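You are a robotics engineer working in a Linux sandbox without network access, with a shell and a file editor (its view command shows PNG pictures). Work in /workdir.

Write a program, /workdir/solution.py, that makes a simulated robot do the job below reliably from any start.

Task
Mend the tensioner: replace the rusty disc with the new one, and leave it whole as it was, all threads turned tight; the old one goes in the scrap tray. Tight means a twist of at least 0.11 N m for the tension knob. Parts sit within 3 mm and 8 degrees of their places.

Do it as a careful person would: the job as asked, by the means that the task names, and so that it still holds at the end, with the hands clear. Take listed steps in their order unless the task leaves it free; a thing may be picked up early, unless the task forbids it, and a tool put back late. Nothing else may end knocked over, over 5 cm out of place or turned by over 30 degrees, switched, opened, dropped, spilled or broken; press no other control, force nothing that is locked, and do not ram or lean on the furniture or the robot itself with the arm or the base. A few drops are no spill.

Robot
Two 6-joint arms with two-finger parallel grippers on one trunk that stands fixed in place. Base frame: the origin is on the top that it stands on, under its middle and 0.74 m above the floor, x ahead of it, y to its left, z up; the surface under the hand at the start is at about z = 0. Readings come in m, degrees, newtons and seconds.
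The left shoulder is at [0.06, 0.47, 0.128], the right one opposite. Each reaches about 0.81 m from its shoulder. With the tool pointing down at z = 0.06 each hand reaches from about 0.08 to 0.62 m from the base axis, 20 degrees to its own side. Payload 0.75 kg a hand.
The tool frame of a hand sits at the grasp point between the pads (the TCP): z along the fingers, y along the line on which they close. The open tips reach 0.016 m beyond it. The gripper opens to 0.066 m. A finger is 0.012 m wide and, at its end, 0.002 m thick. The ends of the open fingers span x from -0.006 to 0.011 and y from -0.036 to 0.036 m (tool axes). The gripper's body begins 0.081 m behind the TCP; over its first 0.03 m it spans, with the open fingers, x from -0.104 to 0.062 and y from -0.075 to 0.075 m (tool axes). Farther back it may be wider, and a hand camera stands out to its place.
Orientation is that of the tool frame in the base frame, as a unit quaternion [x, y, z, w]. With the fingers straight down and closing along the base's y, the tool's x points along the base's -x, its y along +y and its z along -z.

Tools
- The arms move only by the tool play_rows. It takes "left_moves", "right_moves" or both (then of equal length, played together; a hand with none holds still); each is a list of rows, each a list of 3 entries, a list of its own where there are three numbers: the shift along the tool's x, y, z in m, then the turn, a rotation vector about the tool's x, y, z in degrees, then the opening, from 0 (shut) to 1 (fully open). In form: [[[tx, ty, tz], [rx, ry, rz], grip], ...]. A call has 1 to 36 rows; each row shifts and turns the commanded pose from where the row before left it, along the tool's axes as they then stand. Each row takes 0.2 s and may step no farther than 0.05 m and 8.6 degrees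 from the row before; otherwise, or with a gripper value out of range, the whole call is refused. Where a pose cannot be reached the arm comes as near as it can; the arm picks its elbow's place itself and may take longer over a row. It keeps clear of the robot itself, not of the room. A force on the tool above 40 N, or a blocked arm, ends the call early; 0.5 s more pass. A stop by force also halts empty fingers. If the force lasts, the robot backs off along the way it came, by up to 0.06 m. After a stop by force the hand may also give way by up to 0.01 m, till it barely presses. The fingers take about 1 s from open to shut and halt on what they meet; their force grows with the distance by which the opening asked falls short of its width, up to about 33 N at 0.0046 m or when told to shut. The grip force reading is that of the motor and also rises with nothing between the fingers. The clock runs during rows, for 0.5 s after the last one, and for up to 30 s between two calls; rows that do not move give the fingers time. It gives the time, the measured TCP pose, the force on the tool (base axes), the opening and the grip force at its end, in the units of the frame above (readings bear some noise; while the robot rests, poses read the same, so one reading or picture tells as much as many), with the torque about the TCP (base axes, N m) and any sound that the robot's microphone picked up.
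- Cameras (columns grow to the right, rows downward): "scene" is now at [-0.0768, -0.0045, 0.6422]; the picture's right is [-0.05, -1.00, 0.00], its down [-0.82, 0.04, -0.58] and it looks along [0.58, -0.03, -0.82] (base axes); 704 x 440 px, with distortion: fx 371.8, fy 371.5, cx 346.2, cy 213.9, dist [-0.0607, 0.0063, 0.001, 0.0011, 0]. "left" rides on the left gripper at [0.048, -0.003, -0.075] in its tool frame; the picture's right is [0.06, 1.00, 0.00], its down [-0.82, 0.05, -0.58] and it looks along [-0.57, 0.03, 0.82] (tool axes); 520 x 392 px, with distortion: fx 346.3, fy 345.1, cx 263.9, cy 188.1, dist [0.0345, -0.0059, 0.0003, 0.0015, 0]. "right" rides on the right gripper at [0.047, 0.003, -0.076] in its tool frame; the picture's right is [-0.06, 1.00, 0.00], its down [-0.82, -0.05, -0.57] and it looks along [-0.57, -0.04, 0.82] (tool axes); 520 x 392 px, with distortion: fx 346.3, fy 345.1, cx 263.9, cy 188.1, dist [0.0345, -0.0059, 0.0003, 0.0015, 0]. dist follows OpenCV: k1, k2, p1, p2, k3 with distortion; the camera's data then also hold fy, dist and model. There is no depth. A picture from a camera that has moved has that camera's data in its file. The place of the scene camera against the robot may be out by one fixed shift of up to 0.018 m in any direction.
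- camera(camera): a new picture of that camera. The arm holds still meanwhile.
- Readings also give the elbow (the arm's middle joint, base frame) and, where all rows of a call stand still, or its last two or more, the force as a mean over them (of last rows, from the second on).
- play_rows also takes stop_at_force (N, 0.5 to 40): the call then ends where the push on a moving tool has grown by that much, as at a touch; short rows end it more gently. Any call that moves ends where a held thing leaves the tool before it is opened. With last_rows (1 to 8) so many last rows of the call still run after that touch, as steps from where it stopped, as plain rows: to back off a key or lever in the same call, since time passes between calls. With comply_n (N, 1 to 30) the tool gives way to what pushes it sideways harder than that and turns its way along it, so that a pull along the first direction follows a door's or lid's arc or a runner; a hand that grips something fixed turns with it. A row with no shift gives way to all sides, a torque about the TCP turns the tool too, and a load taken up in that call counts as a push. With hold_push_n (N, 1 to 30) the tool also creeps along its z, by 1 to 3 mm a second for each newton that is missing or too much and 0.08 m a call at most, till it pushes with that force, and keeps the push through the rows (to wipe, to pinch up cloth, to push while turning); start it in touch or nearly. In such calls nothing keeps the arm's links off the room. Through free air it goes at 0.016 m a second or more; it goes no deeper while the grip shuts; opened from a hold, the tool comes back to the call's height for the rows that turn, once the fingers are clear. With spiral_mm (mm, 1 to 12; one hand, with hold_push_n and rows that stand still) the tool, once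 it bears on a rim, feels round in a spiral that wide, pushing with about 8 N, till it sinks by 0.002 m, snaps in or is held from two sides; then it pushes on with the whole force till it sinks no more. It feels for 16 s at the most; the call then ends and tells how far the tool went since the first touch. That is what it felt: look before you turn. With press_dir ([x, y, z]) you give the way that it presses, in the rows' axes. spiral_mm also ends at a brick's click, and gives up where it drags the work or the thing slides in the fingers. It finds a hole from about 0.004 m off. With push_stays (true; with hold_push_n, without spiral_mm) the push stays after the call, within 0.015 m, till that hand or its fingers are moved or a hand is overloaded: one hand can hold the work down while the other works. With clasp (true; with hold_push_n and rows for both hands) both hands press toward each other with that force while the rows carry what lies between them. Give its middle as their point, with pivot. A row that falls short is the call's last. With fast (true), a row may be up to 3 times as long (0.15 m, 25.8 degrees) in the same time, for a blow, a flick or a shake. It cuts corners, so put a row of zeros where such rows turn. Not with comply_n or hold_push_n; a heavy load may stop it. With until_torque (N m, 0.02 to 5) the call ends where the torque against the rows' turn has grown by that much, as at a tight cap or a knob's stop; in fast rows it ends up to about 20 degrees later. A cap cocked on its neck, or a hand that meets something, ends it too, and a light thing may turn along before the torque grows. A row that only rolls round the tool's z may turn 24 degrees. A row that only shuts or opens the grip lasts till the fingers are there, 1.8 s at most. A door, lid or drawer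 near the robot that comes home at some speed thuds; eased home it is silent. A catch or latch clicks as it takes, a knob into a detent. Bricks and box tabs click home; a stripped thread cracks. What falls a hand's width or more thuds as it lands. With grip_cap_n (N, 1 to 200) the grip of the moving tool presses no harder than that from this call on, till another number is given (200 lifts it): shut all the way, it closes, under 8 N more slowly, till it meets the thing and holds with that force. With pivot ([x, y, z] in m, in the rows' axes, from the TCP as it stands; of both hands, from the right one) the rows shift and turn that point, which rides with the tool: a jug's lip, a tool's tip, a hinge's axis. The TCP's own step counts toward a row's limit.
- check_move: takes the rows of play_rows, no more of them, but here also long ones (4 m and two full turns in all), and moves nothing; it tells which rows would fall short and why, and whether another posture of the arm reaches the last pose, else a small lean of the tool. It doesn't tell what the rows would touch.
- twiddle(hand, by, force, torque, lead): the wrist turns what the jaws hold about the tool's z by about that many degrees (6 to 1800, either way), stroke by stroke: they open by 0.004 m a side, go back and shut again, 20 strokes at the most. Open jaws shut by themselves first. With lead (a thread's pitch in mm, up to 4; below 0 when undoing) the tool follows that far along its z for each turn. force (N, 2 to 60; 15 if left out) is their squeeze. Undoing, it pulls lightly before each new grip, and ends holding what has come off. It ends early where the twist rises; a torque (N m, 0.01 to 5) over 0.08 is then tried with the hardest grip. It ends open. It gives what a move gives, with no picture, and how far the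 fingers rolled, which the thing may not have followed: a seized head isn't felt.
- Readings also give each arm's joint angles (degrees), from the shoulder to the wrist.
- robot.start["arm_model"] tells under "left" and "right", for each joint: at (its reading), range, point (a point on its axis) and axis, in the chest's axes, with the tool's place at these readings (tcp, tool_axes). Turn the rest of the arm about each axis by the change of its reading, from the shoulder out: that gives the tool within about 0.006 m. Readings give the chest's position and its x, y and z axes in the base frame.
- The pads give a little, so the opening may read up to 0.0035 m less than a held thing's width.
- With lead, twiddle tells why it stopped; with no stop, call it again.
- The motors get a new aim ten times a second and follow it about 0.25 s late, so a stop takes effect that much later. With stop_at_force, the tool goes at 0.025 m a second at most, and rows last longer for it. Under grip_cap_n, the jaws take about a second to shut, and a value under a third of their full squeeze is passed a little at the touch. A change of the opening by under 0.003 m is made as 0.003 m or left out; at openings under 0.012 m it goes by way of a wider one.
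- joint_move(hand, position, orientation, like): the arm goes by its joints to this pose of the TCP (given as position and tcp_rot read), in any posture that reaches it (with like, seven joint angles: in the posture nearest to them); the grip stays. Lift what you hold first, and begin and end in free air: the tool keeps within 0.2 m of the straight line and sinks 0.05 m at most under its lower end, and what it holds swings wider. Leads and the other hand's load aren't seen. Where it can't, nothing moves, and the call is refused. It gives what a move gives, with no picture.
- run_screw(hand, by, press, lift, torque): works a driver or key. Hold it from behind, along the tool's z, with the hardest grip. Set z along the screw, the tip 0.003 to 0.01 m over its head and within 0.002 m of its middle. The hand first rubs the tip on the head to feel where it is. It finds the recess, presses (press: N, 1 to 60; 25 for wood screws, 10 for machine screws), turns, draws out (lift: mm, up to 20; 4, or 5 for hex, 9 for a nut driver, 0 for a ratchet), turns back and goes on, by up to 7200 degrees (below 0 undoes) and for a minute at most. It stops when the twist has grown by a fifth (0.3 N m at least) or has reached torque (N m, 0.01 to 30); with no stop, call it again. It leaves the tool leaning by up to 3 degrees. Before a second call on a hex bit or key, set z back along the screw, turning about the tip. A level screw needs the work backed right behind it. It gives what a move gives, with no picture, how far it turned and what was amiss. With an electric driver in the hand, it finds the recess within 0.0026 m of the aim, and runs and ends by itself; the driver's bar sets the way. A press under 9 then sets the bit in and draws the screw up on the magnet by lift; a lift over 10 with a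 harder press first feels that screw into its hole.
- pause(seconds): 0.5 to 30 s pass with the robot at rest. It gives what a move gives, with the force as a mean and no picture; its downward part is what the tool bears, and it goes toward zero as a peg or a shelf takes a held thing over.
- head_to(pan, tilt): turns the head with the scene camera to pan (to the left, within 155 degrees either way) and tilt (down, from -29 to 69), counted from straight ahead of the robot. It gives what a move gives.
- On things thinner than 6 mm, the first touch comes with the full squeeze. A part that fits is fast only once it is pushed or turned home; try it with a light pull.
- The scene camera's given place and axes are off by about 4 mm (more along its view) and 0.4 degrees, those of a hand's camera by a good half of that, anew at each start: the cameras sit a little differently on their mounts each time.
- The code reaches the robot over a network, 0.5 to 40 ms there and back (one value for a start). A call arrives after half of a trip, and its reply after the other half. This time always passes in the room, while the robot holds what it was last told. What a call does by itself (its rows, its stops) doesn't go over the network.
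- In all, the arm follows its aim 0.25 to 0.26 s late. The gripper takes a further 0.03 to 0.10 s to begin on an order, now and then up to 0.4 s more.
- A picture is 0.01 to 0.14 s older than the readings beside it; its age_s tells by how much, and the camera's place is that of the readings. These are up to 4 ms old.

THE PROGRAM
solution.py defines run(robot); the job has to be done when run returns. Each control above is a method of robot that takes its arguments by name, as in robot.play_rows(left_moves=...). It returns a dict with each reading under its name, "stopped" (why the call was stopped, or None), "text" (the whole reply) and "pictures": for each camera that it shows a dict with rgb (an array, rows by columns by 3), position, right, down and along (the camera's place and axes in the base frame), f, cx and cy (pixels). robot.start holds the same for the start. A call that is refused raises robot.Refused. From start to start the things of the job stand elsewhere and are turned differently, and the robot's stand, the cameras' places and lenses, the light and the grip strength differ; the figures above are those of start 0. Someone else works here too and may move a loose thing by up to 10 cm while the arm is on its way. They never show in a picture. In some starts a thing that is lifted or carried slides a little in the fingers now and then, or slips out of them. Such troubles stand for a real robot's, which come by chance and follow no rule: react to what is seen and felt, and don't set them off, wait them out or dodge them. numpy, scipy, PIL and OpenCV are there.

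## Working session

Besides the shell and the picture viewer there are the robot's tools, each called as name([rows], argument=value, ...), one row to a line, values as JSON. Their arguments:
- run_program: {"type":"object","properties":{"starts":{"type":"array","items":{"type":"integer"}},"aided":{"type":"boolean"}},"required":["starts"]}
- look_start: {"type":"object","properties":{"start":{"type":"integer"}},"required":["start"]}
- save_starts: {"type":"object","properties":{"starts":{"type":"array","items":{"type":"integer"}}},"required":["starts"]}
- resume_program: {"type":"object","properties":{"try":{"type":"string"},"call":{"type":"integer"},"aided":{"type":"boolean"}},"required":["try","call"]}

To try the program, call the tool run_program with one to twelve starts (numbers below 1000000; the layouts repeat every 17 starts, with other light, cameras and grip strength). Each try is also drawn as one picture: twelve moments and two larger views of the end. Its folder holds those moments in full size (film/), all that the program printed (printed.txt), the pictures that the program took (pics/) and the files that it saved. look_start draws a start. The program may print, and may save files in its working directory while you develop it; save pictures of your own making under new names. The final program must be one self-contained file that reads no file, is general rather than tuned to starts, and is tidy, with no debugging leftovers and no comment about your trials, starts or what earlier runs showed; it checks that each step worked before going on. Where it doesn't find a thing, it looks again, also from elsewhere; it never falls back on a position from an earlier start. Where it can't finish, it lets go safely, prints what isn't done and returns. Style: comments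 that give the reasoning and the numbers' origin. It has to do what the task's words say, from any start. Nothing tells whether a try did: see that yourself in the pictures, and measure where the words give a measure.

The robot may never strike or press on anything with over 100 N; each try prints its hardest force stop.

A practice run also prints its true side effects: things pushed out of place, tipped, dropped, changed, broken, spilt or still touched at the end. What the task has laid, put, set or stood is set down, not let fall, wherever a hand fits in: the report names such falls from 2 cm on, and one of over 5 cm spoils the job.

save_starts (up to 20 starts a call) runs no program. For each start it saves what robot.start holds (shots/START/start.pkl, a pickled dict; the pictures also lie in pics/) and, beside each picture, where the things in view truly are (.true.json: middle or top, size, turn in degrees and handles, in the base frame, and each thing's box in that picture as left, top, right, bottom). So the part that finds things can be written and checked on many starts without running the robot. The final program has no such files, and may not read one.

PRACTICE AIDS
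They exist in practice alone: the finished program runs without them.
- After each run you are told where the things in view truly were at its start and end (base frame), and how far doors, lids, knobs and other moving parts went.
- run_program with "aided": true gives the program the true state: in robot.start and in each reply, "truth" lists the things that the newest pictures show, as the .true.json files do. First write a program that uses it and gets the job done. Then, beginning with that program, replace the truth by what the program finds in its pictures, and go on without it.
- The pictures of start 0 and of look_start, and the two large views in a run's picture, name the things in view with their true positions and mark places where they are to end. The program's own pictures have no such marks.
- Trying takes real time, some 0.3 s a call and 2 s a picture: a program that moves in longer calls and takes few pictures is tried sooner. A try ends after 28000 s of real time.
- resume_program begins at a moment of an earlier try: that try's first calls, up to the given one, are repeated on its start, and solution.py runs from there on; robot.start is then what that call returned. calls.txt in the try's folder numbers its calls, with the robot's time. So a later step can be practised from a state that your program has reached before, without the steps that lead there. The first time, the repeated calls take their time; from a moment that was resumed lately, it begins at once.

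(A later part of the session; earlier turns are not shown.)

run_program(starts=[0,1,4,5,6,7,13,14], aided=true)

```text
start 0: the program ran to its end; ended at 411 s after 279 calls; force stops 0; side effects: none; picture: runs/012_start0/film.png
truly, at the start (base frame, m): tensioner deck middle [0.315, -0.04, 0.051], turned -90.0 degrees; disc middle [0.315, 0.05, 0.053], turned -90.0 degrees; disc middle [0.315, 0.05, 0.057], turned -90.0 degrees; spring cup middle [0.315, 0.05, 0.062], turned -90.0 degrees; disc middle [0.315, -0.01, 0.053], turned -90.0 degrees; disc middle [0.315, -0.01, 0.057], turned -90.0 degrees; spring cup middle [0.315, -0.01, 0.062], turned -90.0 degrees; tension spring middle [0.315, -0.01, 0.071], turned -90.0 degrees; disc middle [0.315, -0.07, 0.053], turned -90.0 degrees; new disc middle [0.256, -0.211, 0.021], turned 89.0 degrees; spring cup middle [0.315, -0.07, 0.062], turned -90.0 degrees; tension spring middle [0.315, -0.07, 0.071], turned -90.0 degrees; disc middle [0.315, -0.13, 0.053], turned -90.0 degrees; disc middle [0.315, -0.13, 0.057], turned -90.0 degrees; spring cup middle [0.315, -0.13, 0.062], turned -90.0 degrees; tension spring middle [0.315, -0.13, 0.071], turned -90.0 degrees
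truly, at the end (base frame, m): tensioner deck middle [0.314, -0.042, 0.051], turned -91.0 degrees; disc middle [0.315, 0.048, 0.053], turned -91.0 degrees; disc middle [0.315, 0.048, 0.057], turned -91.0 degrees; spring cup middle [0.315, 0.048, 0.062], turned -91.0 degrees; disc middle [0.315, -0.012, 0.053], turned -91.0 degrees; disc middle [0.315, -0.012, 0.057], turned -91.0 degrees; spring cup middle [0.315, -0.012, 0.062], turned -91.0 degrees; disc middle [0.314, -0.072, 0.053], turned -90.0 degrees; new disc middle [0.314, -0.072, 0.057], turned 87.0 degrees; spring cup middle [0.314, -0.072, 0.062], turned -91.0 degrees; disc middle [0.314, -0.132, 0.053], turned -91.0 degrees; disc middle [0.314, -0.132, 0.057], turned -91.0 degrees; spring cup middle [0.314, -0.132, 0.062], turned -91.0 degrees; tension knob middle [0.315, 0.048, 0.09], turned -91.0 degrees; tension knob middle [0.315, -0.012, 0.09], turned -91.0 degrees; tension knob middle [0.314, -0.072, 0.09], turned -175.0 degrees
Hitch: the right arm did not get through.
Hitch: the right arm did not get through.
Hitch: the right arm did not get through.
Hitch: the right arm did not get through.
Hitch: the right arm did not get through.
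Hitch: the right arm did not get through.
Not done: check the tensioner.
calls 280 real 1201

start 1: the program ran to its end; ended at 231 s after 138 calls; force stops 0; side effects: none; picture: runs/012_start1/film.png
truly, at the start (base frame, m): tensioner deck middle [0.265, -0.09, 0.051], turned -90.0 degrees; disc middle [0.265, 0.0, 0.053], turned -90.0 degrees; disc middle [0.265, 0.0, 0.057], turned -90.0 degrees; spring cup middle [0.265, 0.0, 0.062], turned -90.0 degrees; disc middle [0.265, -0.06, 0.053], turned -90.0 degrees; disc middle [0.265, -0.06, 0.057], turned -90.0 degrees; spring cup middle [0.265, -0.06, 0.062], turned -90.0 degrees; tension spring middle [0.265, -0.06, 0.071], turned -90.0 degrees; disc middle [0.265, -0.12, 0.053], turned -90.0 degrees; new disc middle [0.227, -0.265, 0.021], turned 93.0 degrees; spring cup middle [0.265, -0.12, 0.062], turned -90.0 degrees; disc middle [0.265, -0.18, 0.053], turned -90.0 degrees; disc middle [0.265, -0.18, 0.057], turned -90.0 degrees; spring cup middle [0.265, -0.18, 0.062], turned -90.0 degrees; tension knob middle [0.265, 0.0, 0.09], turned -90.0 degrees; tension knob middle [0.265, -0.06, 0.09], turned -90.0 degrees
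truly, at the end (base frame, m): tensioner deck middle [0.265, -0.09, 0.051], turned -90.0 degrees; disc middle [0.265, 0.0, 0.053], turned -90.0 degrees; disc middle [0.265, 0.0, 0.057], turned -90.0 degrees; spring cup middle [0.265, 0.0, 0.062], turned -90.0 degrees; tension spring middle [0.265, 0.0, 0.071], turned -90.0 degrees; disc middle [0.265, -0.06, 0.053], turned -90.0 degrees; disc middle [0.265, -0.06, 0.057], turned -90.0 degrees; spring cup middle [0.265, -0.06, 0.062], turned -90.0 degrees; tension spring middle [0.265, -0.06, 0.071], turned -90.0 degrees; new disc middle [0.227, -0.265, 0.021], turned 93.0 degrees; spring cup middle [0.349, -0.109, 0.015], turned -2.0 degrees; tension spring middle [0.349, -0.109, 0.023], turned -2.0 degrees; disc middle [0.265, -0.18, 0.053], turned -90.0 degrees; disc middle [0.265, -0.18, 0.057], turned -90.0 degrees; spring cup middle [0.265, -0.18, 0.062], turned -90.0 degrees; tension knob middle [0.265, 0.0, 0.09], turned -90.0 degrees
Hitch: the left arm did not get through.
Hitch: the left arm did not get through.
Hitch: the left arm did not get through.
Hitch: the left arm did not get through.
Hitch: the left arm did not get through.
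Hitch: the left arm did not get through.
Not done: put the rusty disc in the tray; put the new disc on; put the cup and spring back; put the knob back; tighten the knob; check the tensioner.
calls 139 real 561

start 4: the program ran to its end; ended at 279 s after 169 calls; force stops 0; side effects: none; picture: runs/012_start4/film.png
truly, at the start (base frame, m): tensioner deck middle [0.215, -0.04, 0.051], turned -90.0 degrees; disc middle [0.215, 0.05, 0.053], turned -90.0 degrees; disc middle [0.215, 0.05, 0.057], turned -90.0 degrees; spring cup middle [0.215, 0.05, 0.062], turned -90.0 degrees; disc middle [0.215, -0.01, 0.057], turned -90.0 degrees; spring cup middle [0.215, -0.01, 0.062], turned -90.0 degrees; disc middle [0.215, -0.07, 0.053], turned -90.0 degrees; new disc middle [0.176, -0.23, 0.021], turned 90.0 degrees; spring cup middle [0.215, -0.07, 0.062], turned -90.0 degrees; disc middle [0.215, -0.13, 0.053], turned -90.0 degrees; disc middle [0.215, -0.13, 0.057], turned -90.0 degrees; spring cup middle [0.215, -0.13, 0.062], turned -90.0 degrees; tension knob middle [0.215, 0.05, 0.09], turned -90.0 degrees; tension knob middle [0.215, -0.01, 0.09], turned -90.0 degrees; tension knob middle [0.215, -0.07, 0.09], turned -90.0 degrees; tension knob middle [0.215, -0.13, 0.09], turned -90.0 degrees
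truly, at the end (base frame, m): tensioner deck middle [0.215, -0.04, 0.051], turned -90.0 degrees; disc middle [0.215, 0.05, 0.053], turned -90.0 degrees; disc middle [0.215, 0.05, 0.057], turned -90.0 degrees; spring cup middle [0.215, 0.05, 0.062], turned -90.0 degrees; tension spring middle [0.215, 0.05, 0.071], turned -90.0 degrees; disc middle [0.215, -0.01, 0.053], turned -90.0 degrees; disc middle [0.215, -0.01, 0.057], turned -90.0 degrees; spring cup middle [0.215, -0.01, 0.062], turned -90.0 degrees; tension spring middle [0.215, -0.01, 0.071], turned -90.0 degrees; disc middle [0.215, -0.07, 0.053], turned -90.0 degrees; new disc middle [0.177, -0.23, 0.021], turned 90.0 degrees; spring cup middle [0.147, -0.116, 0.015], turned -89.0 degrees; tension spring middle [0.147, -0.116, 0.023], turned -89.0 degrees; disc middle [0.215, -0.13, 0.057], turned -90.0 degrees; spring cup middle [0.215, -0.13, 0.062], turned -90.0 degrees; tension knob middle [0.215, 0.05, 0.09], turned -90.0 degrees
Hitch: the tensioner is not where it was.
Hitch: the tensioner is not where it was.
Hitch: the tensioner is not where it was.
Hitch: the tensioner is not where it was.
Hitch: the tensioner is not where it was.
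Hitch: the tensioner is not where it was.
Not done: put the rusty disc in the tray; put the new disc on; put the cup and spring back; put the knob back; tighten the knob; check the tensioner.
calls 170 real 615

start 5: the program ran to its end; ended at 468 s after 383 calls; force stops 0; side effects: tension rusty is still touched; picture: runs/012_start5/film.png
truly, at the start (base frame, m): tensioner deck middle [0.216, -0.039, 0.061], turned -93.0 degrees; disc middle [0.22, 0.051, 0.07], turned -93.0 degrees; disc middle [0.22, 0.051, 0.074], turned -93.0 degrees; spring cup middle [0.22, 0.05, 0.08], turned -93.0 degrees; disc middle [0.218, -0.009, 0.066], turned -93.0 degrees; disc middle [0.218, -0.01, 0.07], turned -93.0 degrees; spring cup middle [0.218, -0.01, 0.075], turned -93.0 degrees; disc middle [0.215, -0.068, 0.061], turned -92.0 degrees; new disc middle [0.156, -0.253, 0.021], turned 88.0 degrees; spring cup middle [0.215, -0.069, 0.07], turned -92.0 degrees; disc middle [0.212, -0.128, 0.056], turned -94.0 degrees; disc middle [0.212, -0.129, 0.06], turned -94.0 degrees; spring cup middle [0.212, -0.129, 0.065], turned -94.0 degrees; tension knob middle [0.222, 0.048, 0.108], turned -93.0 degrees; tension knob middle [0.219, -0.012, 0.103], turned -93.0 degrees; tension knob middle [0.217, -0.072, 0.098], turned -93.0 degrees
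truly, at the end (base frame, m): tensioner deck middle [0.216, -0.039, 0.061], turned -92.0 degrees; disc middle [0.219, 0.051, 0.071], turned -93.0 degrees; disc middle [0.219, 0.05, 0.075], turned -93.0 degrees; spring cup middle [0.219, 0.05, 0.08], turned -93.0 degrees; disc middle [0.217, -0.01, 0.066], turned -93.0 degrees; disc middle [0.217, -0.01, 0.07], turned -93.0 degrees; spring cup middle [0.217, -0.01, 0.075], turned -93.0 degrees; disc middle [0.215, -0.069, 0.061], turned -94.0 degrees; new disc middle [0.156, -0.253, 0.021], turned 88.0 degrees; spring cup middle [0.32, -0.136, 0.015], turned 177.0 degrees; tension spring middle [0.32, -0.136, 0.023], turned 178.0 degrees; disc middle [0.212, -0.129, 0.056], turned -94.0 degrees; disc middle [0.212, -0.129, 0.06], turned -94.0 degrees; spring cup middle [0.212, -0.129, 0.065], turned -94.0 degrees; tension knob middle [0.221, 0.047, 0.108], turned -92.0 degrees; tension knob middle [0.219, -0.012, 0.103], turned -92.0 degrees
Hitch: there is no room for the rusty disc.
Hitch: the tray is not where it was.
Hitch: the tray is not where it was.
Hitch: the tray is not where it was.
Hitch: the tray is not where it was.
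Hitch: the tray is not where it was.
Not done: put the rusty disc in the tray; put the new disc on; put the cup and spring back; put the knob back; tighten the knob; check the tensioner.
calls 384 real 1157

start 6: the program ran to its end; ended at 276 s after 168 calls; force stops 0; side effects: none; picture: runs/012_start6/film.png
truly, at the start (base frame, m): tensioner deck middle [0.265, -0.04, 0.051], turned -90.0 degrees; disc middle [0.265, 0.05, 0.053], turned -90.0 degrees; disc middle [0.265, 0.05, 0.057], turned -90.0 degrees; spring cup middle [0.265, 0.05, 0.062], turned -90.0 degrees; disc middle [0.265, -0.01, 0.053], turned -90.0 degrees; disc middle [0.265, -0.01, 0.057], turned -90.0 degrees; spring cup middle [0.265, -0.01, 0.062], turned -90.0 degrees; disc middle [0.265, -0.07, 0.053], turned -90.0 degrees; new disc middle [0.213, -0.182, 0.021], turned 89.0 degrees; spring cup middle [0.265, -0.07, 0.062], turned -90.0 degrees; tension spring middle [0.265, -0.07, 0.071], turned -90.0 degrees; disc middle [0.265, -0.13, 0.053], turned -90.0 degrees; disc middle [0.265, -0.13, 0.057], turned -90.0 degrees; spring cup middle [0.265, -0.13, 0.062], turned -90.0 degrees; tension knob middle [0.265, 0.05, 0.09], turned -90.0 degrees; tension knob middle [0.265, -0.01, 0.09], turned -90.0 degrees
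truly, at the end (base frame, m): tensioner deck middle [0.265, -0.041, 0.051], turned -90.0 degrees; disc middle [0.265, 0.049, 0.053], turned -90.0 degrees; disc middle [0.265, 0.049, 0.057], turned -90.0 degrees; spring cup middle [0.265, 0.049, 0.062], turned -90.0 degrees; tension spring middle [0.265, 0.049, 0.071], turned -90.0 degrees; disc middle [0.265, -0.011, 0.053], turned -90.0 degrees; disc middle [0.265, -0.011, 0.057], turned -90.0 degrees; spring cup middle [0.265, -0.011, 0.062], turned -90.0 degrees; tension spring middle [0.265, -0.011, 0.071], turned -90.0 degrees; disc middle [0.164, -0.047, 0.011], turned -2.0 degrees; new disc middle [0.213, -0.182, 0.021], turned 89.0 degrees; spring cup middle [0.356, -0.057, 0.015], turned -178.0 degrees; tension spring middle [0.356, -0.057, 0.023], turned -178.0 degrees; disc middle [0.266, -0.131, 0.053], turned -90.0 degrees; disc middle [0.266, -0.131, 0.057], turned -90.0 degrees; spring cup middle [0.266, -0.131, 0.062], turned -90.0 degrees
Hitch: the tensioner is not where it was.
Hitch: the tensioner is not where it was.
Hitch: the tensioner is not where it was.
Hitch: the tensioner is not where it was.
Hitch: the tensioner is not where it was.
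Hitch: the tensioner is not where it was.
Not done: put the rusty disc in the tray; put the new disc on; put the cup and spring back; put the knob back; tighten the knob; check the tensioner.
calls 169 real 645

start 7: the program ran to its end; ended at 300 s after 186 calls; force stops 0; side effects: none; picture: runs/012_start7/film.png
truly, at the start (base frame, m): tensioner deck middle [0.274, -0.092, 0.055], turned -86.0 degrees; disc middle [0.269, -0.002, 0.058], turned -86.0 degrees; disc middle [0.269, -0.002, 0.062], turned -86.0 degrees; spring cup middle [0.27, -0.002, 0.067], turned -86.0 degrees; disc middle [0.273, -0.062, 0.058], turned -86.0 degrees; disc middle [0.273, -0.062, 0.062], turned -86.0 degrees; spring cup middle [0.274, -0.062, 0.067], turned -86.0 degrees; tension spring middle [0.275, -0.062, 0.075], turned -86.0 degrees; disc middle [0.277, -0.122, 0.058], turned -86.0 degrees; new disc middle [0.235, -0.222, 0.023], turned 87.0 degrees; spring cup middle [0.278, -0.122, 0.067], turned -86.0 degrees; tension spring middle [0.279, -0.121, 0.075], turned -86.0 degrees; disc middle [0.28, -0.182, 0.058], turned -86.0 degrees; disc middle [0.281, -0.182, 0.062], turned -86.0 degrees; spring cup middle [0.282, -0.182, 0.067], turned -86.0 degrees; tension knob middle [0.274, -0.002, 0.095], turned -86.0 degrees
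truly, at the end (base frame, m): tensioner deck middle [0.282, -0.069, 0.051], turned -81.0 degrees; disc middle [0.267, 0.02, 0.053], turned -81.0 degrees; disc middle [0.267, 0.02, 0.057], turned -81.0 degrees; spring cup middle [0.267, 0.02, 0.062], turned -81.0 degrees; tension spring middle [0.267, 0.02, 0.071], turned -81.0 degrees; disc middle [0.277, -0.039, 0.053], turned -81.0 degrees; disc middle [0.277, -0.039, 0.057], turned -81.0 degrees; spring cup middle [0.277, -0.039, 0.062], turned -81.0 degrees; tension spring middle [0.277, -0.039, 0.071], turned -81.0 degrees; disc middle [0.287, -0.098, 0.053], turned -80.0 degrees; new disc middle [0.234, -0.222, 0.021], turned 86.0 degrees; spring cup middle [0.371, -0.075, 0.015], turned 7.0 degrees; tension spring middle [0.371, -0.075, 0.023], turned 7.0 degrees; disc middle [0.296, -0.157, 0.053], turned -81.0 degrees; disc middle [0.296, -0.157, 0.057], turned -81.0 degrees; spring cup middle [0.296, -0.157, 0.062], turned -81.0 degrees
Hitch: the tensioner is not where it was.
Hitch: the tensioner is not where it was.
Hitch: the tensioner is not where it was.
Hitch: the tensioner is not where it was.
Hitch: the tensioner is not where it was.
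Hitch: the tensioner is not where it was.
Not done: put the rusty disc in the tray; put the new disc on; put the cup and spring back; put the knob back; tighten the knob; check the tensioner.
calls 187 real 653

start 13: the program ran to its end; ended at 961 s after 660 calls; force stops 0; side effects: tension nut is still touched; picture: runs/012_start13/film.png
truly, at the start (base frame, m): tensioner deck middle [0.315, -0.09, 0.06], turned -90.0 degrees; disc middle [0.315, 0.0, 0.069], turned -90.0 degrees; disc middle [0.315, -0.001, 0.073], turned -90.0 degrees; spring cup middle [0.315, -0.001, 0.078], turned -90.0 degrees; tension spring middle [0.315, -0.002, 0.087], turned -90.0 degrees; disc middle [0.315, -0.06, 0.064], turned -90.0 degrees; disc middle [0.315, -0.061, 0.068], turned -90.0 degrees; spring cup middle [0.315, -0.061, 0.073], turned -90.0 degrees; disc middle [0.315, -0.12, 0.059], turned -90.0 degrees; new disc middle [0.269, -0.343, 0.021], turned 89.0 degrees; spring cup middle [0.315, -0.12, 0.069], turned -90.0 degrees; disc middle [0.315, -0.181, 0.055], turned -90.0 degrees; disc middle [0.315, -0.181, 0.059], turned -90.0 degrees; spring cup middle [0.315, -0.181, 0.064], turned -90.0 degrees; tension knob middle [0.315, -0.003, 0.106], turned -90.0 degrees; tension knob middle [0.315, -0.063, 0.101], turned -90.0 degrees
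truly, at the end (base frame, m): tensioner deck middle [0.337, -0.087, 0.06], turned -103.0 degrees; disc middle [0.357, 0.0, 0.069], turned -103.0 degrees; disc middle [0.357, 0.0, 0.073], turned -103.0 degrees; spring cup middle [0.357, 0.0, 0.078], turned -103.0 degrees; disc middle [0.344, -0.058, 0.064], turned -103.0 degrees; disc middle [0.344, -0.058, 0.068], turned -103.0 degrees; spring cup middle [0.344, -0.059, 0.073], turned -103.0 degrees; tension spring middle [0.344, -0.059, 0.082], turned -103.0 degrees; disc middle [0.356, -0.158, 0.045], turned -163.0 degrees; new disc middle [0.33, -0.117, 0.061], turned 60.0 degrees; spring cup middle [0.33, -0.117, 0.067], turned -105.0 degrees; tension spring middle [0.33, -0.118, 0.075], turned -106.0 degrees; disc middle [0.317, -0.175, 0.055], turned -103.0 degrees; disc middle [0.317, -0.175, 0.059], turned -103.0 degrees; spring cup middle [0.317, -0.176, 0.064], turned -103.0 degrees; tension spring middle [0.316, -0.176, 0.072], turned -103.0 degrees
Hitch: the tensioner is not where it was.
Hitch: the tensioner is not where it was.
Hitch: the knob is not where it was.
Hitch: the knob slipped.
Hitch: the knob slipped.
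Hitch: the knob slipped.
Hitch: the knob slipped.
Hitch: the knob slipped.
Hitch: the knob slipped.
Hitch: the knob slipped.
Not done: tighten the knob; check the tensioner.
calls 661 real 3174

start 14: the program ran to its end; ended at 291 s after 176 calls; force stops 0; side effects: none; picture: runs/012_start14/film.png
truly, at the start (base frame, m): tensioner deck middle [0.215, -0.04, 0.051], turned -90.0 degrees; disc middle [0.215, 0.05, 0.057], turned -90.0 degrees; spring cup middle [0.215, 0.05, 0.062], turned -90.0 degrees; disc middle [0.215, -0.01, 0.057], turned -90.0 degrees; spring cup middle [0.215, -0.01, 0.062], turned -90.0 degrees; new disc middle [0.185, -0.24, 0.021], turned 90.0 degrees; spring cup middle [0.215, -0.07, 0.062], turned -90.0 degrees; disc middle [0.215, -0.13, 0.057], turned -90.0 degrees; spring cup middle [0.215, -0.13, 0.062], turned -90.0 degrees; tension knob middle [0.215, 0.05, 0.09], turned -90.0 degrees; tension knob middle [0.215, -0.01, 0.09], turned -90.0 degrees; tension knob middle [0.215, -0.07, 0.09], turned -90.0 degrees; tension knob middle [0.215, -0.13, 0.09], turned -90.0 degrees; rusty disc middle [0.215, -0.07, 0.057], turned -90.0 degrees; scrap tray top [0.195, 0.141, 0.013], turned 167.0 degrees; scrap tray middle [0.195, 0.141, 0.019], turned 167.0 degrees
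truly, at the end (base frame, m): tensioner deck middle [0.215, -0.04, 0.051], turned -90.0 degrees; disc middle [0.215, 0.05, 0.053], turned -90.0 degrees; disc middle [0.215, 0.05, 0.057], turned -90.0 degrees; spring cup middle [0.215, 0.05, 0.062], turned -90.0 degrees; tension spring middle [0.215, 0.05, 0.071], turned -90.0 degrees; disc middle [0.215, -0.01, 0.053], turned -90.0 degrees; disc middle [0.215, -0.01, 0.057], turned -90.0 degrees; spring cup middle [0.215, -0.01, 0.062], turned -90.0 degrees; tension spring middle [0.215, -0.01, 0.071], turned -90.0 degrees; disc middle [0.214, -0.07, 0.053], turned -94.0 degrees; new disc middle [0.185, -0.24, 0.021], turned 90.0 degrees; spring cup middle [0.292, -0.105, 0.015], turned -178.0 degrees; tension spring middle [0.292, -0.105, 0.023], turned -178.0 degrees; disc middle [0.214, -0.13, 0.057], turned -90.0 degrees; spring cup middle [0.214, -0.13, 0.062], turned -90.0 degrees; tension knob middle [0.215, 0.05, 0.09], turned -90.0 degrees
Hitch: the tensioner is not where it was.
Hitch: the tensioner is not where it was.
Hitch: the tensioner is not where it was.
Hitch: the tensioner is not where it was.
Hitch: the tensioner is not where it was.
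Hitch: the tensioner is not where it was.
Not done: put the rusty disc in the tray; put the new disc on; put the cup and spring back; put the knob back; tighten the knob; check the tensioner.
calls 177 real 673
```

```bash
cd /workdir; grep -v "       move" runs/012_start0/dbg.txt | cut -c1-230
```

```text
0 === step 0 0.0
5   skew right [-0.35 -1.67 -0.36] [ 0.    0.   -1.22] [-6.17  5.    1.22] [0.   0.   0.96 0.  ]
7   skew right [-0.32 -1.54 -0.29] [ 0.    0.   -1.77] [-5.94  5.14  0.55] [0. 0. 1. 0.]
9   skew right [-0.45 -1.69 -0.21] [ 0.    0.   -1.36] [-6.59  5.25 -0.41] [0. 0. 1. 0.]
9       spot [ 0.26 -0.22  0.02] 0.99999905
9   survey [0.3153, -0.0424, 0.009] [0.0, 0.0, 0.2428] tray [0.2917, 0.2077, 0.013] new [0.256, -0.216, 0.019]
9 === step 1 13.7
9   room at new disc 0.0147
9 === step 2 13.7
11   deck [ 0.16  0.18 -0.41] [ 0.   -0.   -0.03] 93 0.51 [nan 1.  1.  0.9]
15   grip knob 21.5 [ 0.17 -0.69  0.3 ] w 0.0259 F [0.8 0.  0.1]
16   stroke 25.2 73.9333 [-0.9 -0.2 -0.4] 0.0259
19   deck [-0.06 -0.45  0.95] [ 0.19 -0.   -0.26] 50 0.42 [nan  1.  1.  1.]
21   grip knob 31.7 [-0.39 -1.67  0.39] w 0.0253 F [-2.  -1.4 -0.8]
22   stroke 35.4 74.8667 [2.4 1.6 0.3] 0.025
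25   deck [-0.38  0.35 -0.62] [-0.29  0.    0.02] 48 0.38 [nan  1.  1.  1.]
28   grip knob 43.6 [0.13 1.12 0.1 ] w 0.0256 F [-2.  -2.9  0.1]
29   stroke 47.3 75.8 [-2.9 -3.9 -0.9] 0.0256
32   deck [ 0.19 -0.64 -0.75] [ 0.02  0.   -0.4 ] 48 0.38 [nan  1.  1.  1.]
36   grip knob 56.6 [ 0.42 -0.12  0.58] w 0.0262 F [-2.  -2.6  0.2]
37   stroke 60.3 76.7333 [-1.8 -1.5 -0.6] 0.0262
40   deck [ 0.11 -0.12 -0.29] [-0.21  0.    0.29] 42 0.33 [nan  1.  1.  1.]
42   grip knob 66.8 [ 0.43 -0.4  -0.47] w 0.025 F [0.7 0.7 0.3]
43   stroke 70.5 77.6667 [-0.8  0.9 -0.4] 0.025
46   deck [-0.47  0.23  0.97] [ 0.21 -0.   -0.39] 44 0.33 [nan  1.  1.  1.]
48   grip knob 77.0 [-0.04 -0.71  0.13] w 0.0256 F [-2.1 -0.5  0.6]
49   stroke 80.7 78.6 [ 0.8  2.5 -1.2] 0.025
52   deck [ 0.18 -0.1  -0.28] [-0.07 -0.    0.33] 50 0.37 [nan  1.  1.  1.]
55   grip knob 88.5 [-0.06 -0.89 -0.42] w 0.0259 F [1.7 1.6 0.1]
56   stroke 92.2 79.0 [ 0.7  0.9 -0.2] 0.0259
57   pull [-0.7 -1.4 -1.9]
61   park knob [0.25, -0.08, 0.009] -0.1957
63   in hand [-0.85  0.   19.27] [-0.93 -0.03 19.1 ] 20 0.57
66   touch [-1.53  0.13  0.26] F [-0.7  1.7  1.3]
69   seen knob 0.009 [ 0.21 -0.39  0.64] 31 0.65
69 === step 3 109.8
71   deck [0.12 0.23 0.16] [-0.05  0.    0.05] 92 0.56 [nan 1.  0.9]
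74   grip spring cup 116.2 [-0.34  0.34 -0.95] w 0.0186 F [-0.7 -1.1  0.1]
76   park spring cup [0.242, -0.13, 0.009] -0.142
78   in hand [ 3.65  0.   20.3 ] [ 6.05 -0.05 20.38] 4 0.11
81   touch [-0.55  0.19 -0.04] F [ 0.  -1.2 -0.2]
84   seen spring cup 0.009 [ 0.38  1.02 -0.14] 33 0.69
84 === step 4 130.7
86   deck [-0.05  0.05  0.18] [ 0.18 -0.   -0.09] 92 0.58 [nan  1.  1.]
89   grip rusty disc 137.6 [-0.39 -0.06 -0.18] w 0.0298 F [-0.3 -0.8 -0.2]
91   park rusty disc [0.214, -0.04, 0.009] -88.2358
93   in hand [ 3.69  0.   14.53] [ 4.12 -0.03 13.49] 34 0.97
96   touch [-0.54 -0.32 -2.55] F [1.5 2.9 1.3]
99   seen rusty disc 0.009 [-0.16 -0.48  0.69] 48 1.0
103   skew left [-0.16 -0.26 -5.38] [ 0.    0.   -0.37] [0.04 2.82 0.37] [0. 0. 0. 0.]
105   fetch rusty disc left [0.2144, -0.0401, 0.0097] -88.2358 0.0102
107   seen rusty disc 0.009 [ 0.48  1.41 -0.43] 48 1.0
109   seen rusty disc 0.009 [-0.11  0.14 -0.03] 48 1.0
111   seen rusty disc 0.009 [-0.32 -0.12  0.15] 46 0.96
116   touch [ 0.04 -1.18  0.81] F [ 0.4 -3.3  3.1]
118   grip rusty disc 184.1 [-0.86 -1.08 -0.09] w 0.0298 F [ 0.8 -1.1  1.8]
120   in hand [ 2.25  0.   14.43] [ 2.58 -0.04 14.39] 34 0.94
122   tray [0.2917, 0.2077, 0.013] -0.2358 0.0712 1.0
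125   touch [ 0.13  0.66 -1.04] F [-1.4  0.3  6.6]
128   in tray 1.0 1.0
128 === step 5 199.4
130   fetch new disc right [0.256, -0.216, 0.019] -0.2358 0.0147
132   seen new disc 0.019 [-0.49  2.7   0.42] 47 0.98
132   seen new disc 0.009 [ 1.38  2.75 -9.82] 16 0.33
134   seen new disc 0.019 [ 0.12 -0.3  -0.09] 48 1.0
134   seen new disc 0.009 [  2.62  -0.9  -10.28] 14 0.29
136   seen new disc 0.019 [-0.05 -0.17  0.23] 48 1.0
136   seen new disc 0.009 [  3.22  -0.53 -10.2 ] 14 0.29
139   grip new disc 214.0 [ 0.37 -0.08  0.07] w 0.0298 F [0.1 0.4 0.2]
141   in hand [ 2.93  0.   13.28] [ 3.24 -0.   12.82] 29 0.83
143   deck [-0.01 -0.07  0.11] [-0.22 -0.   -0.02] 52 0.39 [nan 1.  0.9]
143   in hand [ 3.24 -0.   12.82] [ 3.29 -0.06 12.81] 16 0.46
147   probe new disc 7.3895
153   seated new disc 36.4821 38.0
157 === step 6 237.0
157   fetch spring cup right [0.243, -0.1293, 0.0089] -0.2536 0.0102
159   seen spring cup 0.009 [ 0.09 -0.07 -0.1 ] 34 0.71
161   seen spring cup 0.009 [0.06 0.17 0.14] 30 0.62
163   seen spring cup 0.009 [-0.06  0.   -0.16] 20 0.42
166   grip spring cup 246.0 [ 0.37 -0.1   0.04] w 0.0186 F [0.5 1.1 0.4]
168   in hand [ 2.94  0.   19.31] [ 4.66 -0.09 19.25] 4 0.11
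170   deck [-0.22 -0.08 -0.17] [ 0.17  0.   -0.02] 75 0.47 [nan  1.  1.]
170   in hand [ 2.94  0.   19.31] [ 3.05  0.22 19.37] 18 0.51
173   probe spring cup 7.4809
178   seated spring cup 36.3871 36.0
182 === step 7 264.3
182   fetch knob right [0.2519, -0.0805, 0.0096] -0.2772 0.0109
184   seen knob 0.009 [ 0.03  0.17 -0.22] 35 0.73
186   seen knob 0.009 [0.18 0.1  0.32] 29 0.6
188   seen knob 0.009 [-0.08  0.05 -0.05] 23 0.48
194   grip knob 277.0 [-0.31  0.94  0.81] w 0.0259 F [-1.7 -1.6 -0.3]
196   in hand [ 0.28  0.   18.04] [ 0.78  0.09 17.99] 20 0.57
198   deck [0.41 0.18 0.13] [-0.2   0.    0.13] 53 0.4 [nan 1.  0.9]
198   in hand [ 0.78  0.09 17.99] [ 0.08  0.1  18.68] 17 0.49
201   probe knob 5.4194
204   started 8.3822 [ 5.2  8.3 -2.8] [-0.06 -0.01  0.04]
205   pull [ -0.9  -0.5 -12.1]
207 === step 8 295.5
209   deck [ 0.06 -1.6  -0.16] [ 0.28 -0.    0.21] 51 0.44 [nan  1.  1.  1.]
214   grip knob 305.4 [ 0.16 -0.52  0.29] w 0.0262 F [1.6 3.1 0.6]
216   stroke 309.7 77.1333 [-0.2 -0.5  0.5] [0.03 0.06 0.  ] 0.0262
219   deck [0.03 0.   0.07] [ 0.02 -0.    0.08] 52 0.41 [nan  1.  1.  1.]
221   grip knob 316.6 [ 0.59 -0.02 -1.08] w 0.0253 F [0.4 0.2 1.8]
223   stroke 320.8 76.2 [2.6 3.  0.8] [-0.02  0.1   0.  ] 0.0253
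226   deck [-0.2  -0.07 -0.26] [-0.06 -0.    0.38] 52 0.41 [nan  1.  1.  1.]
229   grip knob 329.0 [ 0.19 -0.18  0.13] w 0.0262 F [1.  3.3 1.6]
231   stroke 333.8 75.2667 [ 0.9 -0.3  2. ] [-0.12  0.13  0.02] 0.0262
234   deck [-0.3  -0.18  0.39] [ 0.18 -0.   -0.49] 48 0.38 [nan  1.  1.  1.]
236   grip knob 340.5 [-0.81 -1.1   0.18] w 0.0262 F [2.2 3.2 2. ]
238   stroke 345.2 74.3333 [0.4 1.1 0.9] [-0.05  0.1   0.  ] 0.0262
241   deck [ 0.43  0.31 -0.07] [-0.14 -0.    0.15] 52 0.42 [nan  1.  1.  1.]
243   grip knob 352.1 [ 0.32 -0.06 -0.32] w 0.0253 F [ 2.   1.9 -0.1]
246   stroke 362.6 73.4 [-1.5 -1.1 -0.3] [ 0.02 -0.14  0.  ] 0.0253
249   deck [-0.   -0.11 -0.11] [ 0.   -0.   -0.17] 45 0.37 [nan  1.  1.  1.]
251   grip knob 369.8 [ 0.32  0.03 -0.87] w 0.0262 F [-0.5  0.8 -0.7]
254   stroke 380.3 73.0 [1.5 2.  4.6] [-0.1   0.04  0.06] 0.0253
257   deck [-0.1   0.05  0.4 ] [ 0.2  -0.    0.08] 44 0.37 [nan  1.  1.  1.]
259   grip knob 387.1 [ 0.21 -0.15 -0.97] w 0.0262 F [0.7 0.9 3.1]
261 !! play_rows 389.6 ['stopped in row 4 (right hand): the torque grew by the amount asked; the commanded pose is now the measured one']
261   torque stop -147.0749 [ 0.11 -0.07 -0.09]
263     twist 0.2 -146.1924 1.436 [-0.17  0.    0.13] [2.4 3.7 0.7] 0.025
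264     twist 0.2 -144.2716 1.4601 [-0.24  0.04  0.14] [1.8 3.1 0.7] 0.025
265     twist 0.2 -142.2371 1.4819 [-0.05  0.    0.13] [ 2.6  1.8 -1.1] 0.025
266     twist 0.2 -140.3971 1.6355 [-0.2   0.03  0.16] [1.7 2.5 1.1] 0.025
267     twist 0.2 -138.2673 1.5594 [-0.13  0.05  0.11] [ 2.   3.6 -0.8] 0.025
268     twist 0.2 -136.3895 1.5934 [0.1  0.01 0.19] [ 0.6  0.4 -1.1] 0.025
269     twist 0.2 -134.5424 1.7466 [ 0.02 -0.02  0.17] [-0.8  0.2 -1.5] 0.025
270     twist 0.2 -132.4223 1.5652 [-0.13  0.05  0.17] [1.1 2.4 0.9] 0.025
271     twist 0.2 -130.7049 1.9574 [-0.01 -0.01  0.19] [-0.6 -0.6 -0.5] 0.025
272     twist 0.2 -128.5809 1.7787 [ 0.01 -0.01  0.21] [-0.4  0.2 -0.8] 0.025
273 === step 9 402.5
274 !! play_rows 406.3 ['right hand out of reach, approached as far as the arm can: row 16 (row 16: joint 6 at its end (1 is at the shoulder); short by 0.002 m and 4.0 degrees']
274 HITCH the right arm did not get through
275 !! play_rows 407.2 ['right hand out of reach, approached as far as the arm can: row 2 (row 2: joint 6 at its end (1 is at the shoulder); short by 0.005 m and 2.0 degrees)']
275 HITCH the right arm did not get through
276 !! play_rows 408.1 ['right hand out of reach, approached as far as the arm can: row 2 (row 2: joint 6 at its end (1 is at the shoulder); short by 0.006 m and 2.0 degrees)']
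276 HITCH the right arm did not get through
277 !! play_rows 409.1 ['right hand out of reach, approached as far as the arm can: row 2 (row 2: joint 6 at its end (1 is at the shoulder); short by 0.004 m and 2.0 degrees)']
277 HITCH the right arm did not get through
278 !! play_rows 410.0 ['right hand out of reach, approached as far as the arm can: row 2 (row 2: joint 6 at its end (1 is at the shoulder); short by 0.005 m and 2.0 degrees)']
278 HITCH the right arm did not get through
279 !! play_rows 410.9 ['right hand out of reach, approached as far as the arm can: row 2 (row 2: joint 6 at its end (1 is at the shoulder); short by 0.005 m and 2.0 degrees)']
279 HITCH the right arm did not get through
```

View /workdir/runs/012_start0/film.png

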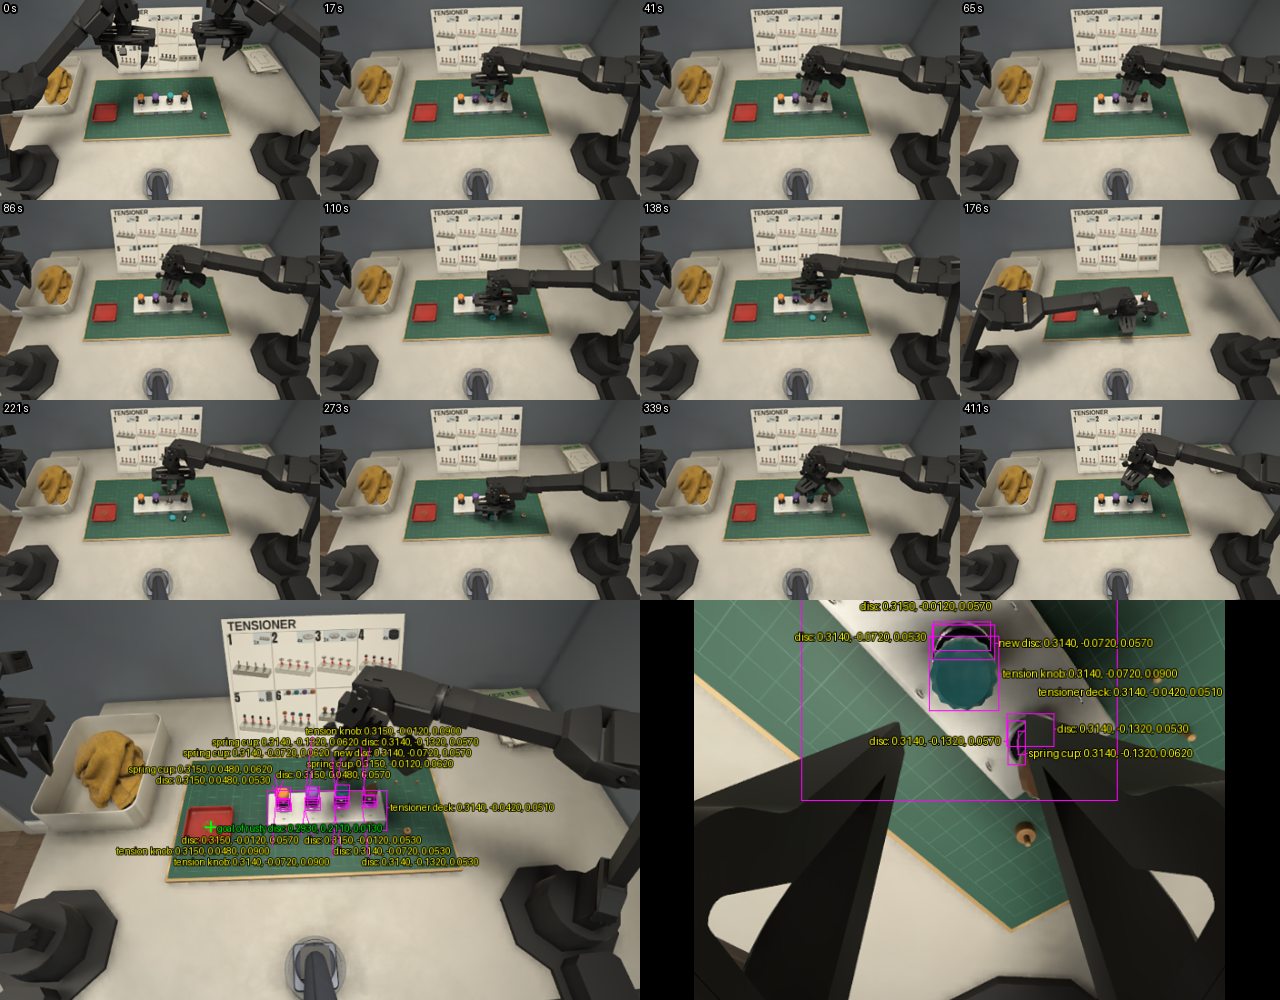

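```bash
cd /workdir && grep -v "       move" runs/012_start13/dbg.txt | sed -n '/step 4/,$p' | cut -c1-260 | head -150
```

```text
83 === step 4 138.5
85   deck [ 0.2  -0.25  0.01] [ 0.03  0.   -0.11] 87 0.55 [nan  1.  1.]
89   grip rusty disc 149.7 [0.43 0.35 0.07] w 0.0297 F [-1.6 -1.4 -0.5]
91   park rusty disc [0.214, -0.04, 0.009] 87.2232
93   in hand [ 2.85  0.   14.31] [ 2.13 -0.05 13.51] 32 0.89
96   touch [-0.45  1.93 -2.77] F [-1.2 -1.7 -1.1]
99   seen rusty disc 0.009 [-0.07  0.01  0.66] 48 1.0
105 HITCH the tensioner is not where it was
109   skew right [ 0.37 -2.13  1.48] [ 0.   0.  -0.4] [-0.18 -0.05  0.28] [0. 0. 0. 0.]
111   skew right [ 0.26 -2.06  1.64] [ 0.    0.   -0.73] [ 0.03 -0.27  0.33] [0. 0. 0. 0.]
113   survey [0.3165, -0.0948, 0.0182] [ 4.13  0.24 -0.52] tray [0.309, 0.079, 0.013] new [0.268, -0.352, 0.019]
118 HITCH the tensioner is not where it was
122   skew right [ 0.32 -2.2   1.4 ] [ 0.    0.   -0.53] [-0.21  0.15 -0.2 ] [0. 0. 0. 0.]
124   skew right [ 0.22 -2.17  1.52] [ 0.    0.   -0.65] [ 0.17 -0.09  0.12] [0. 0. 0. 0.]
126   survey [0.3166, -0.0949, 0.0181] [ 4.09  0.21 -0.6 ] tray [0.309, 0.079, 0.013] new [0.268, -0.352, 0.019]
129   skew left [ 0.18  0.91 -3.85] [ 0.    0.   -0.83] [-4.86  2.1   0.83] [0. 0. 0. 0.]
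131   fetch rusty disc left [0.2144, -0.0419, 0.0097] 87.3958 0.0121
133   seen rusty disc 0.009 [-2.3   0.3  -0.33] 48 1.0
135   seen rusty disc 0.009 [0.53 0.32 0.13] 47 0.98
137   seen rusty disc 0.009 [-0.48 -0.18  0.16] 48 1.0
140   touch [-1.04  0.36  0.5 ] F [ 0.2 -1.4  0.5]
142   grip rusty disc 234.4 [-2.04  0.06 -0.3 ] w 0.0297 F [ 0.8 -2.5  1. ]
144   in hand [ 3.23  0.   14.67] [ 2.95 -0.01 14.55] 33 0.92
146   tray [0.309, 0.079, 0.013] 87.3958 0.0123 1.0
149   touch [-1.64 -0.85 -0.92] F [-1.   0.1  2.3]
152   in tray 1.0 1.0
152 === step 5 250.3
154   fetch new disc right [0.268, -0.352, 0.019] -0.6042 0.0727
156   seen new disc 0.019 [1.1  8.33 0.55] 48 1.0
156   seen new disc 0.009 [ 3.13  8.51 -9.86] 16 0.33
158   seen new disc 0.019 [-0.19 -1.09  0.21] 48 1.0
158   seen new disc 0.009 [  2.45  -1.49 -10.44] 13 0.27
160   seen new disc 0.019 [ 0.28 -0.6   0.04] 41 0.85
160   seen new disc 0.009 [  4.23   0.06 -10.66] 12 0.25
163   grip new disc 267.3 [ 0.09 -0.9   0.59] w 0.0297 F [ 1.2 -0.1  1.3]
165   in hand [ 3.2   0.   12.76] [ 3.53 -0.04 12.47] 27 0.77
167   deck [0.31 1.24 0.01] [ 0.37 -0.   -0.25] 59 0.43 [nan 1.  0.9]
167   in hand [ 3.53 -0.04 12.47] [ 3.51  0.09 12.49] 13 0.38
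173   probe new disc 7.634
178   seated new disc 38.6533 38.0
182 === step 6 292.4
182   fetch spring cup right [0.4142, -0.1794, 0.0091] 87.1408 0.0106
184   seen spring cup 0.009 [-0.36  0.15 -0.01] 25 0.52
186   seen spring cup 0.009 [ 0.32 -0.62  0.03] 21 0.44
188   seen spring cup 0.009 [ 0.31  0.15 -0.05] 24 0.5
194   grip spring cup 308.5 [-1.85 -0.04 -1.13] w 0.0185 F [0.5 0.5 0.3]
196   in hand [ 3.41  0.   20.48] [ 4.36 -0.12 20.71] 18 0.5
198   deck [-0.66  0.07 -0.06] [ 0.15  0.   -0.06] 82 0.5 [nan 1.  0.9]
198   in hand [ 4.36 -0.12 20.71] [ 4.13 -0.01 20.74] 13 0.35
202   probe spring cup 7.7838
206   seated spring cup 36.3632 36.0
210 === step 7 330.3
210   fetch knob right [0.4175, -0.1106, 0.0096] 87.0785 0.012
212   seen knob 0.009 [ 0.39  0.82 -0.51] 31 0.65
214   seen knob 0.009 [ 0.4  -0.23  0.28] 24 0.5
216   seen knob 0.009 [-0.14 -0.3   0.11] 15 0.31
216 HITCH the knob is not where it was
222   skew right [ 0.34 -2.24  1.3 ] [ 0.    0.   -0.49] [-0.01  0.38 -0.16] [0. 0. 0. 0.]
224   skew right [ 0.17 -2.11  1.55] [ 0.    0.   -0.67] [-0.14  0.27  0.18] [0. 0. 0. 0.]
226   survey [0.3167, -0.0948, 0.0181] [ 4.12  0.17 -0.65] tray [0.3095, 0.0791, 0.013] new [0.2692, -0.3454, 0.0198]
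228       spot [ 0.42 -0.11  0.02] 0.71938705
230   seen knob 0.009 [-4.41  3.98  0.33] 39 0.81
230   fetch knob right [0.4176, -0.11, 0.0093] 87.346 0.0114
233   seen knob 0.009 [ 0.3   0.22 -0.14] 33 0.69
235   seen knob 0.009 [ 0.72 -0.55  0.13] 26 0.54
237   seen knob 0.009 [-0.06  0.55 -0.19] 22 0.46
243   grip knob 385.9 [0.75 0.7  1.25] w 0.0255 F [-1.7 -2.2  0. ]
245   in hand [-0.82  0.   17.59] [-0.23  0.1  17.23] 18 0.51
247   deck [0.06 0.97 0.03] [ 0.36 -0.   -0.26] 44 0.43 [nan 1.  0.9]
247   in hand [-0.23  0.1  17.23] [-0.55 -0.08 17.15] 22 0.63
250   probe knob 5.8509
252 !! play_rows 400.5 ['stopped in row 8 (right hand): the held thing left the tool; the commanded pose is now the measured one']
252 HITCH the knob slipped
258   skew right [ 0.36 -2.2   1.54] [ 0.    0.   -0.61] [-0.46  0.46 -0.06] [0. 0. 0. 0.]
260   skew right [ 0.24 -2.31  1.71] [ 0.    0.   -0.87] [-0.06  0.03  0.26] [0. 0. 0. 0.]
262   survey [0.321, -0.0869, 0.0181] [4.15 0.2  2.91] tray [0.3033, 0.0867, 0.013] new [0.2692, -0.3454, 0.0198]
266   deck [-0.4   1.13  0.03] [ 0.42 -0.   -0.24] 70 0.45 [nan  1.  1.  1.]
272   grip knob 433.8 [-0.15  1.29  1.23] w 0.0255 F [ 1.   0.  -0.3]
273   stroke 437.5 79.0 [ 1.   1.6 -0.7] 0.0255
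274   pull [ 1.2  2.8 -2.6]
279   deck [-0.19 -0.12 -0.32] [0.08 0.   0.21] 64 0.45 [nan 1.  0.9]
279   in hand [ 1.23  0.   17.72] [ 1.48 -0.14 17.83] 22 0.65
285   probe knob 6.3931
288   started 8.8179 [ 2.   3.6 -4.3] [ 0.04 -0.24  0.03]
289   pull [ -0.1  -0.4 -11.6]
291 === step 8 463.1
293   deck [-0.7  -2.77 -0.36] [-0.13  0.01  2.55] 52 0.46 [nan  1.  1.  1.]
298   grip knob 472.9 [-0.65 -1.22 -1.18] w 0.0255 F [0.1 0.2 0.1]
300   stroke 477.1 77.1333 [-1.1  0.2  0.8] [-0.08 -0.06  0.02] 0.0255
303   deck [0.18 0.66 0.37] [0.08 0.   0.37] 52 0.39 [nan  1.  1.  1.]
308   grip knob 488.1 [1.03 0.6  0.65] w 0.0262 F [-2.1 -0.8  0.1]
310   stroke 492.3 76.2 [-0.3 -0.7  2.9] [-0.12  0.11  0.02] 0.0262
313   deck [-0.51 -0.22  0.31] [0.1  0.   0.15] 52 0.41 [nan 1.  0.9 1. ]
318   grip knob 503.7 [-0.59 -0.16 -0.57] w 0.0266 F [ 1.3  2.  -0.8]
320   stroke 507.9 75.2667 [0.8 0.3 0.8] [-0.16  0.07  0.02] 0.0266
323   deck [ 0.59 -0.25 -0.1 ] [-0.14  0.   -0.51] 52 0.39 [nan  1.  1.  1.]
326   grip knob 516.4 [-0.   -0.41 -0.9 ] w 0.0255 F [0.9 1.  0.6]
328   stroke 520.6 74.3333 [-0.7 -0.3 -0.3] [-0.06 -0.04  0.  ] 0.0255
331   deck [0.17 0.06 0.36] [0.11 0.   0.28] 50 0.38 [nan  1.  1.  1.]
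334   grip knob 528.6 [-0.14 -0.2  -0.97] w 0.0262 F [-1.4 -1.3 -0.4]
337   stroke 539.5 73.4 [-0.5  1.1 -0.3] [-0.05  0.07  0.03] 0.0259
340   deck [ 0.11 -0.21 -0.34] [ 0.03 -0.   -1.74] 54 0.41 [nan  1.  1.  1.]
344   grip knob 549.1 [-0.03 -0.44 -0.44] w 0.0266 F [2.3 0.  0.9]
347   stroke 559.2 73.0 [-0.8 -1.2  0.4] [-0.07 -0.04 -0.02] 0.0266
350   deck [ 0.05  0.27 -0.42] [-0.06 -0.    0.52] 53 0.43 [nan  1.  1.  1.]
352   grip knob 566.1 [-0.59 -0.63 -0.56] w 0.0259 F [1.6 0.6 1.6]
355   stroke 576.5 73.0 [ 0.1  0.8 -0.1] [-0.13 -0.01  0.03] 0.0259
358   deck [ 0.49  0.34 -0.29] [-0.31  0.   -0.19] 47 0.38 [nan  1.  1.  1.]
362   grip knob 586.0 [-0.11  0.15  0.35] w 0.0259 F [ 1.9  2.2 -1.1]
365   stroke 596.1 73.0 [2.1 1.  0. ] [-0.07  0.12  0.02] 0.0255
368   deck [-0.81 -0.54  0.62] [ 0.26 -0.   -0.58] 43 0.37 [nan 1.  0.9 0.8]
371   grip knob 604.4 [-0.31  0.28 -0.33] w 0.0262 F [ 0.3 -1.2 -0.1]
373 !! play_rows 607.6 ['stopped in row 7 (right hand): the torque grew by the amount asked; the commanded pose is now the measured one']
373   torque stop -119.2174 [ 0.14  0.04 -0.13]
375     twist 0.9 -118.7973 1.6131 [ 0.   -0.01  0.08] [-2.3 -0.6  1. ] 0.0248
376     twist 0.9 -116.8813 1.648 [ 0.02 -0.02  0.13] [-2.2 -0.8 -0.2] 0.0248
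377     twist 0.9 -114.8434 1.6856 [ 0.05 -0.05  0.13] [-1.8 -0.7 -0.3] 0.0248
378     twist 0.9 -113.17 1.9487 [-0.06  0.01  0.17] [-0.6 -0.2  0.1] 0.0248
379     twist 0.9 -110.8889 1.7444 [-0.02 -0.02  0.15] [-2.  -0.8  0.4] 0.0248
380     twist 0.9 -108.7773 1.6562 [-0.05  0.04  0.2 ] [ 0.9  1.6 -0.7] 0.0248
381     twist 0.9 -107.0771 1.8779 [-0.12  0.03  0.14] [-0.4  1.5 -0.7] 0.0248
382     twist 0.9 -105.0186 1.9006 [-0.06  0.06  0.22] [0.6 1.4 0.6] 0.0248
383     twist 0.9 -103.184 2.0088 [0.02 0.06 0.21] [0.3 1.7 0.6] 0.0248
384     twist 0.9 -101.1933 2.125 [-0.08  0.08  0.27] [-0.2  1.7 -0.1] 0.0248
385     twist 0.9 -99.0776 1.9798 [-0.07  0.14  0.26] [ 1.   1.9 -0.5] 0.0248
386     twist 0.9 -97.1475 2.0609 [-0.1   0.13  0.23] [-1.  -0.5 -0.8] 0.0248
387     twist 0.9 -95.4181 2.3916 [ 0.02 -0.01  0.31] [-0.4 -0.4  0.3] 0.0252
388     twist 0.9 -93.2064 2.1074 [-0.07  0.08  0.3 ] [ 0.4  0.1 -0.4] 0.0252
389     twist 0.9 -91.8026 2.618 [-0.01 -0.1   0.32] [-0.5 -1.6  0. ] 0.0252
390     twist 0.9 -89.5639 2.4436 [-0.11  0.13  0.36] [ 1.   1.  -0.5] 0.0252
391     twist 0.9 -87.6946 2.5944 [ 0.01 -0.14  0.31] [-0.2 -0.1 -0.1] 0.0252
392     twist 0.9 -85.995 2.8439 [ 0.02 -0.1   0.34] [ 0.2 -0.1 -0.4] 0.0252
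393     twist 0.9 -83.7214 2.4796 [-0.03  0.04  0.36] [-0.6  0.6  0.6] 0.0252
394     twist 0.9 -81.8108 2.5809 [-0.12 -0.1   0.36] [1.5 2.3 0.8] 0.0252
395     twist 0.9 -79.7952 2.5783 [-0.07 -0.09  0.34] [ 1.1 -0.2  0.6] 0.0252
396     twist 0.9 -77.8715 2.5268 [-0.04 -0.17  0.21] [ 0.5 -0.3  0.5] 0.0255
397     twist 0.9 -75.5608 2.2195 [ 0.02 -0.16  0.23] [ 1.6 -0.1 -0.1] 0.0255
398     twist 0.9 -72.9886 1.7617 [-0.05  0.1   0.25] [-0.1 -1.5  2.4] 0.0255
399     twist 0.9 -70.7956 1.4937 [-0.01 -0.09  0.04] [-2.1 -3.9 -0.2] 0.0252
400 !! play_rows 638.1 ['stopped in row 4 (right hand): the torque grew by the amount asked; the commanded pose is now the measured one']
400 HITCH the knob slipped
406   skew right [ 0.18 -2.2   1.25] [ 0.    0.   -0.61] [ 0.53  0.16 -0.25] [0. 0. 0. 0.]
408   skew right [ 0.25 -2.37  1.44] [ 0.    0.   -0.88] [ 0.58 -0.4   0.26] [0. 0. 0. 0.]
410   survey [0.3255, -0.0845, 0.018] [4.1  0.07 0.92] tray [0.3115, 0.0891, 0.013] new [0.2692, -0.3454, 0.0198]
412   deck [-0.69  1.45 -0.28] [ 0.31  0.   -0.28] 89 0.47 [nan  1.  1.  1.]
415   grip knob 661.6 [-0.51  0.09 -0.57] w 0.0262 F [ 0.  -0.5  0.1]
417 !! play_rows 663.5 ['stopped in row 3 (right hand): the torque grew by the amount asked; the commanded pose is now the measured one']
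417   torque stop -155.3053 [ 0.09 -0.06 -0.07]
419     twist 0.9 -154.6701 2.3508 [ 0.19 -0.02  0.28] [ 0.   3.1 -0.1] 0.0252
420     twist 0.9 -152.847 2.5709 [0.24 0.07 0.34] [0.3 2.4 0.2] 0.0252
```

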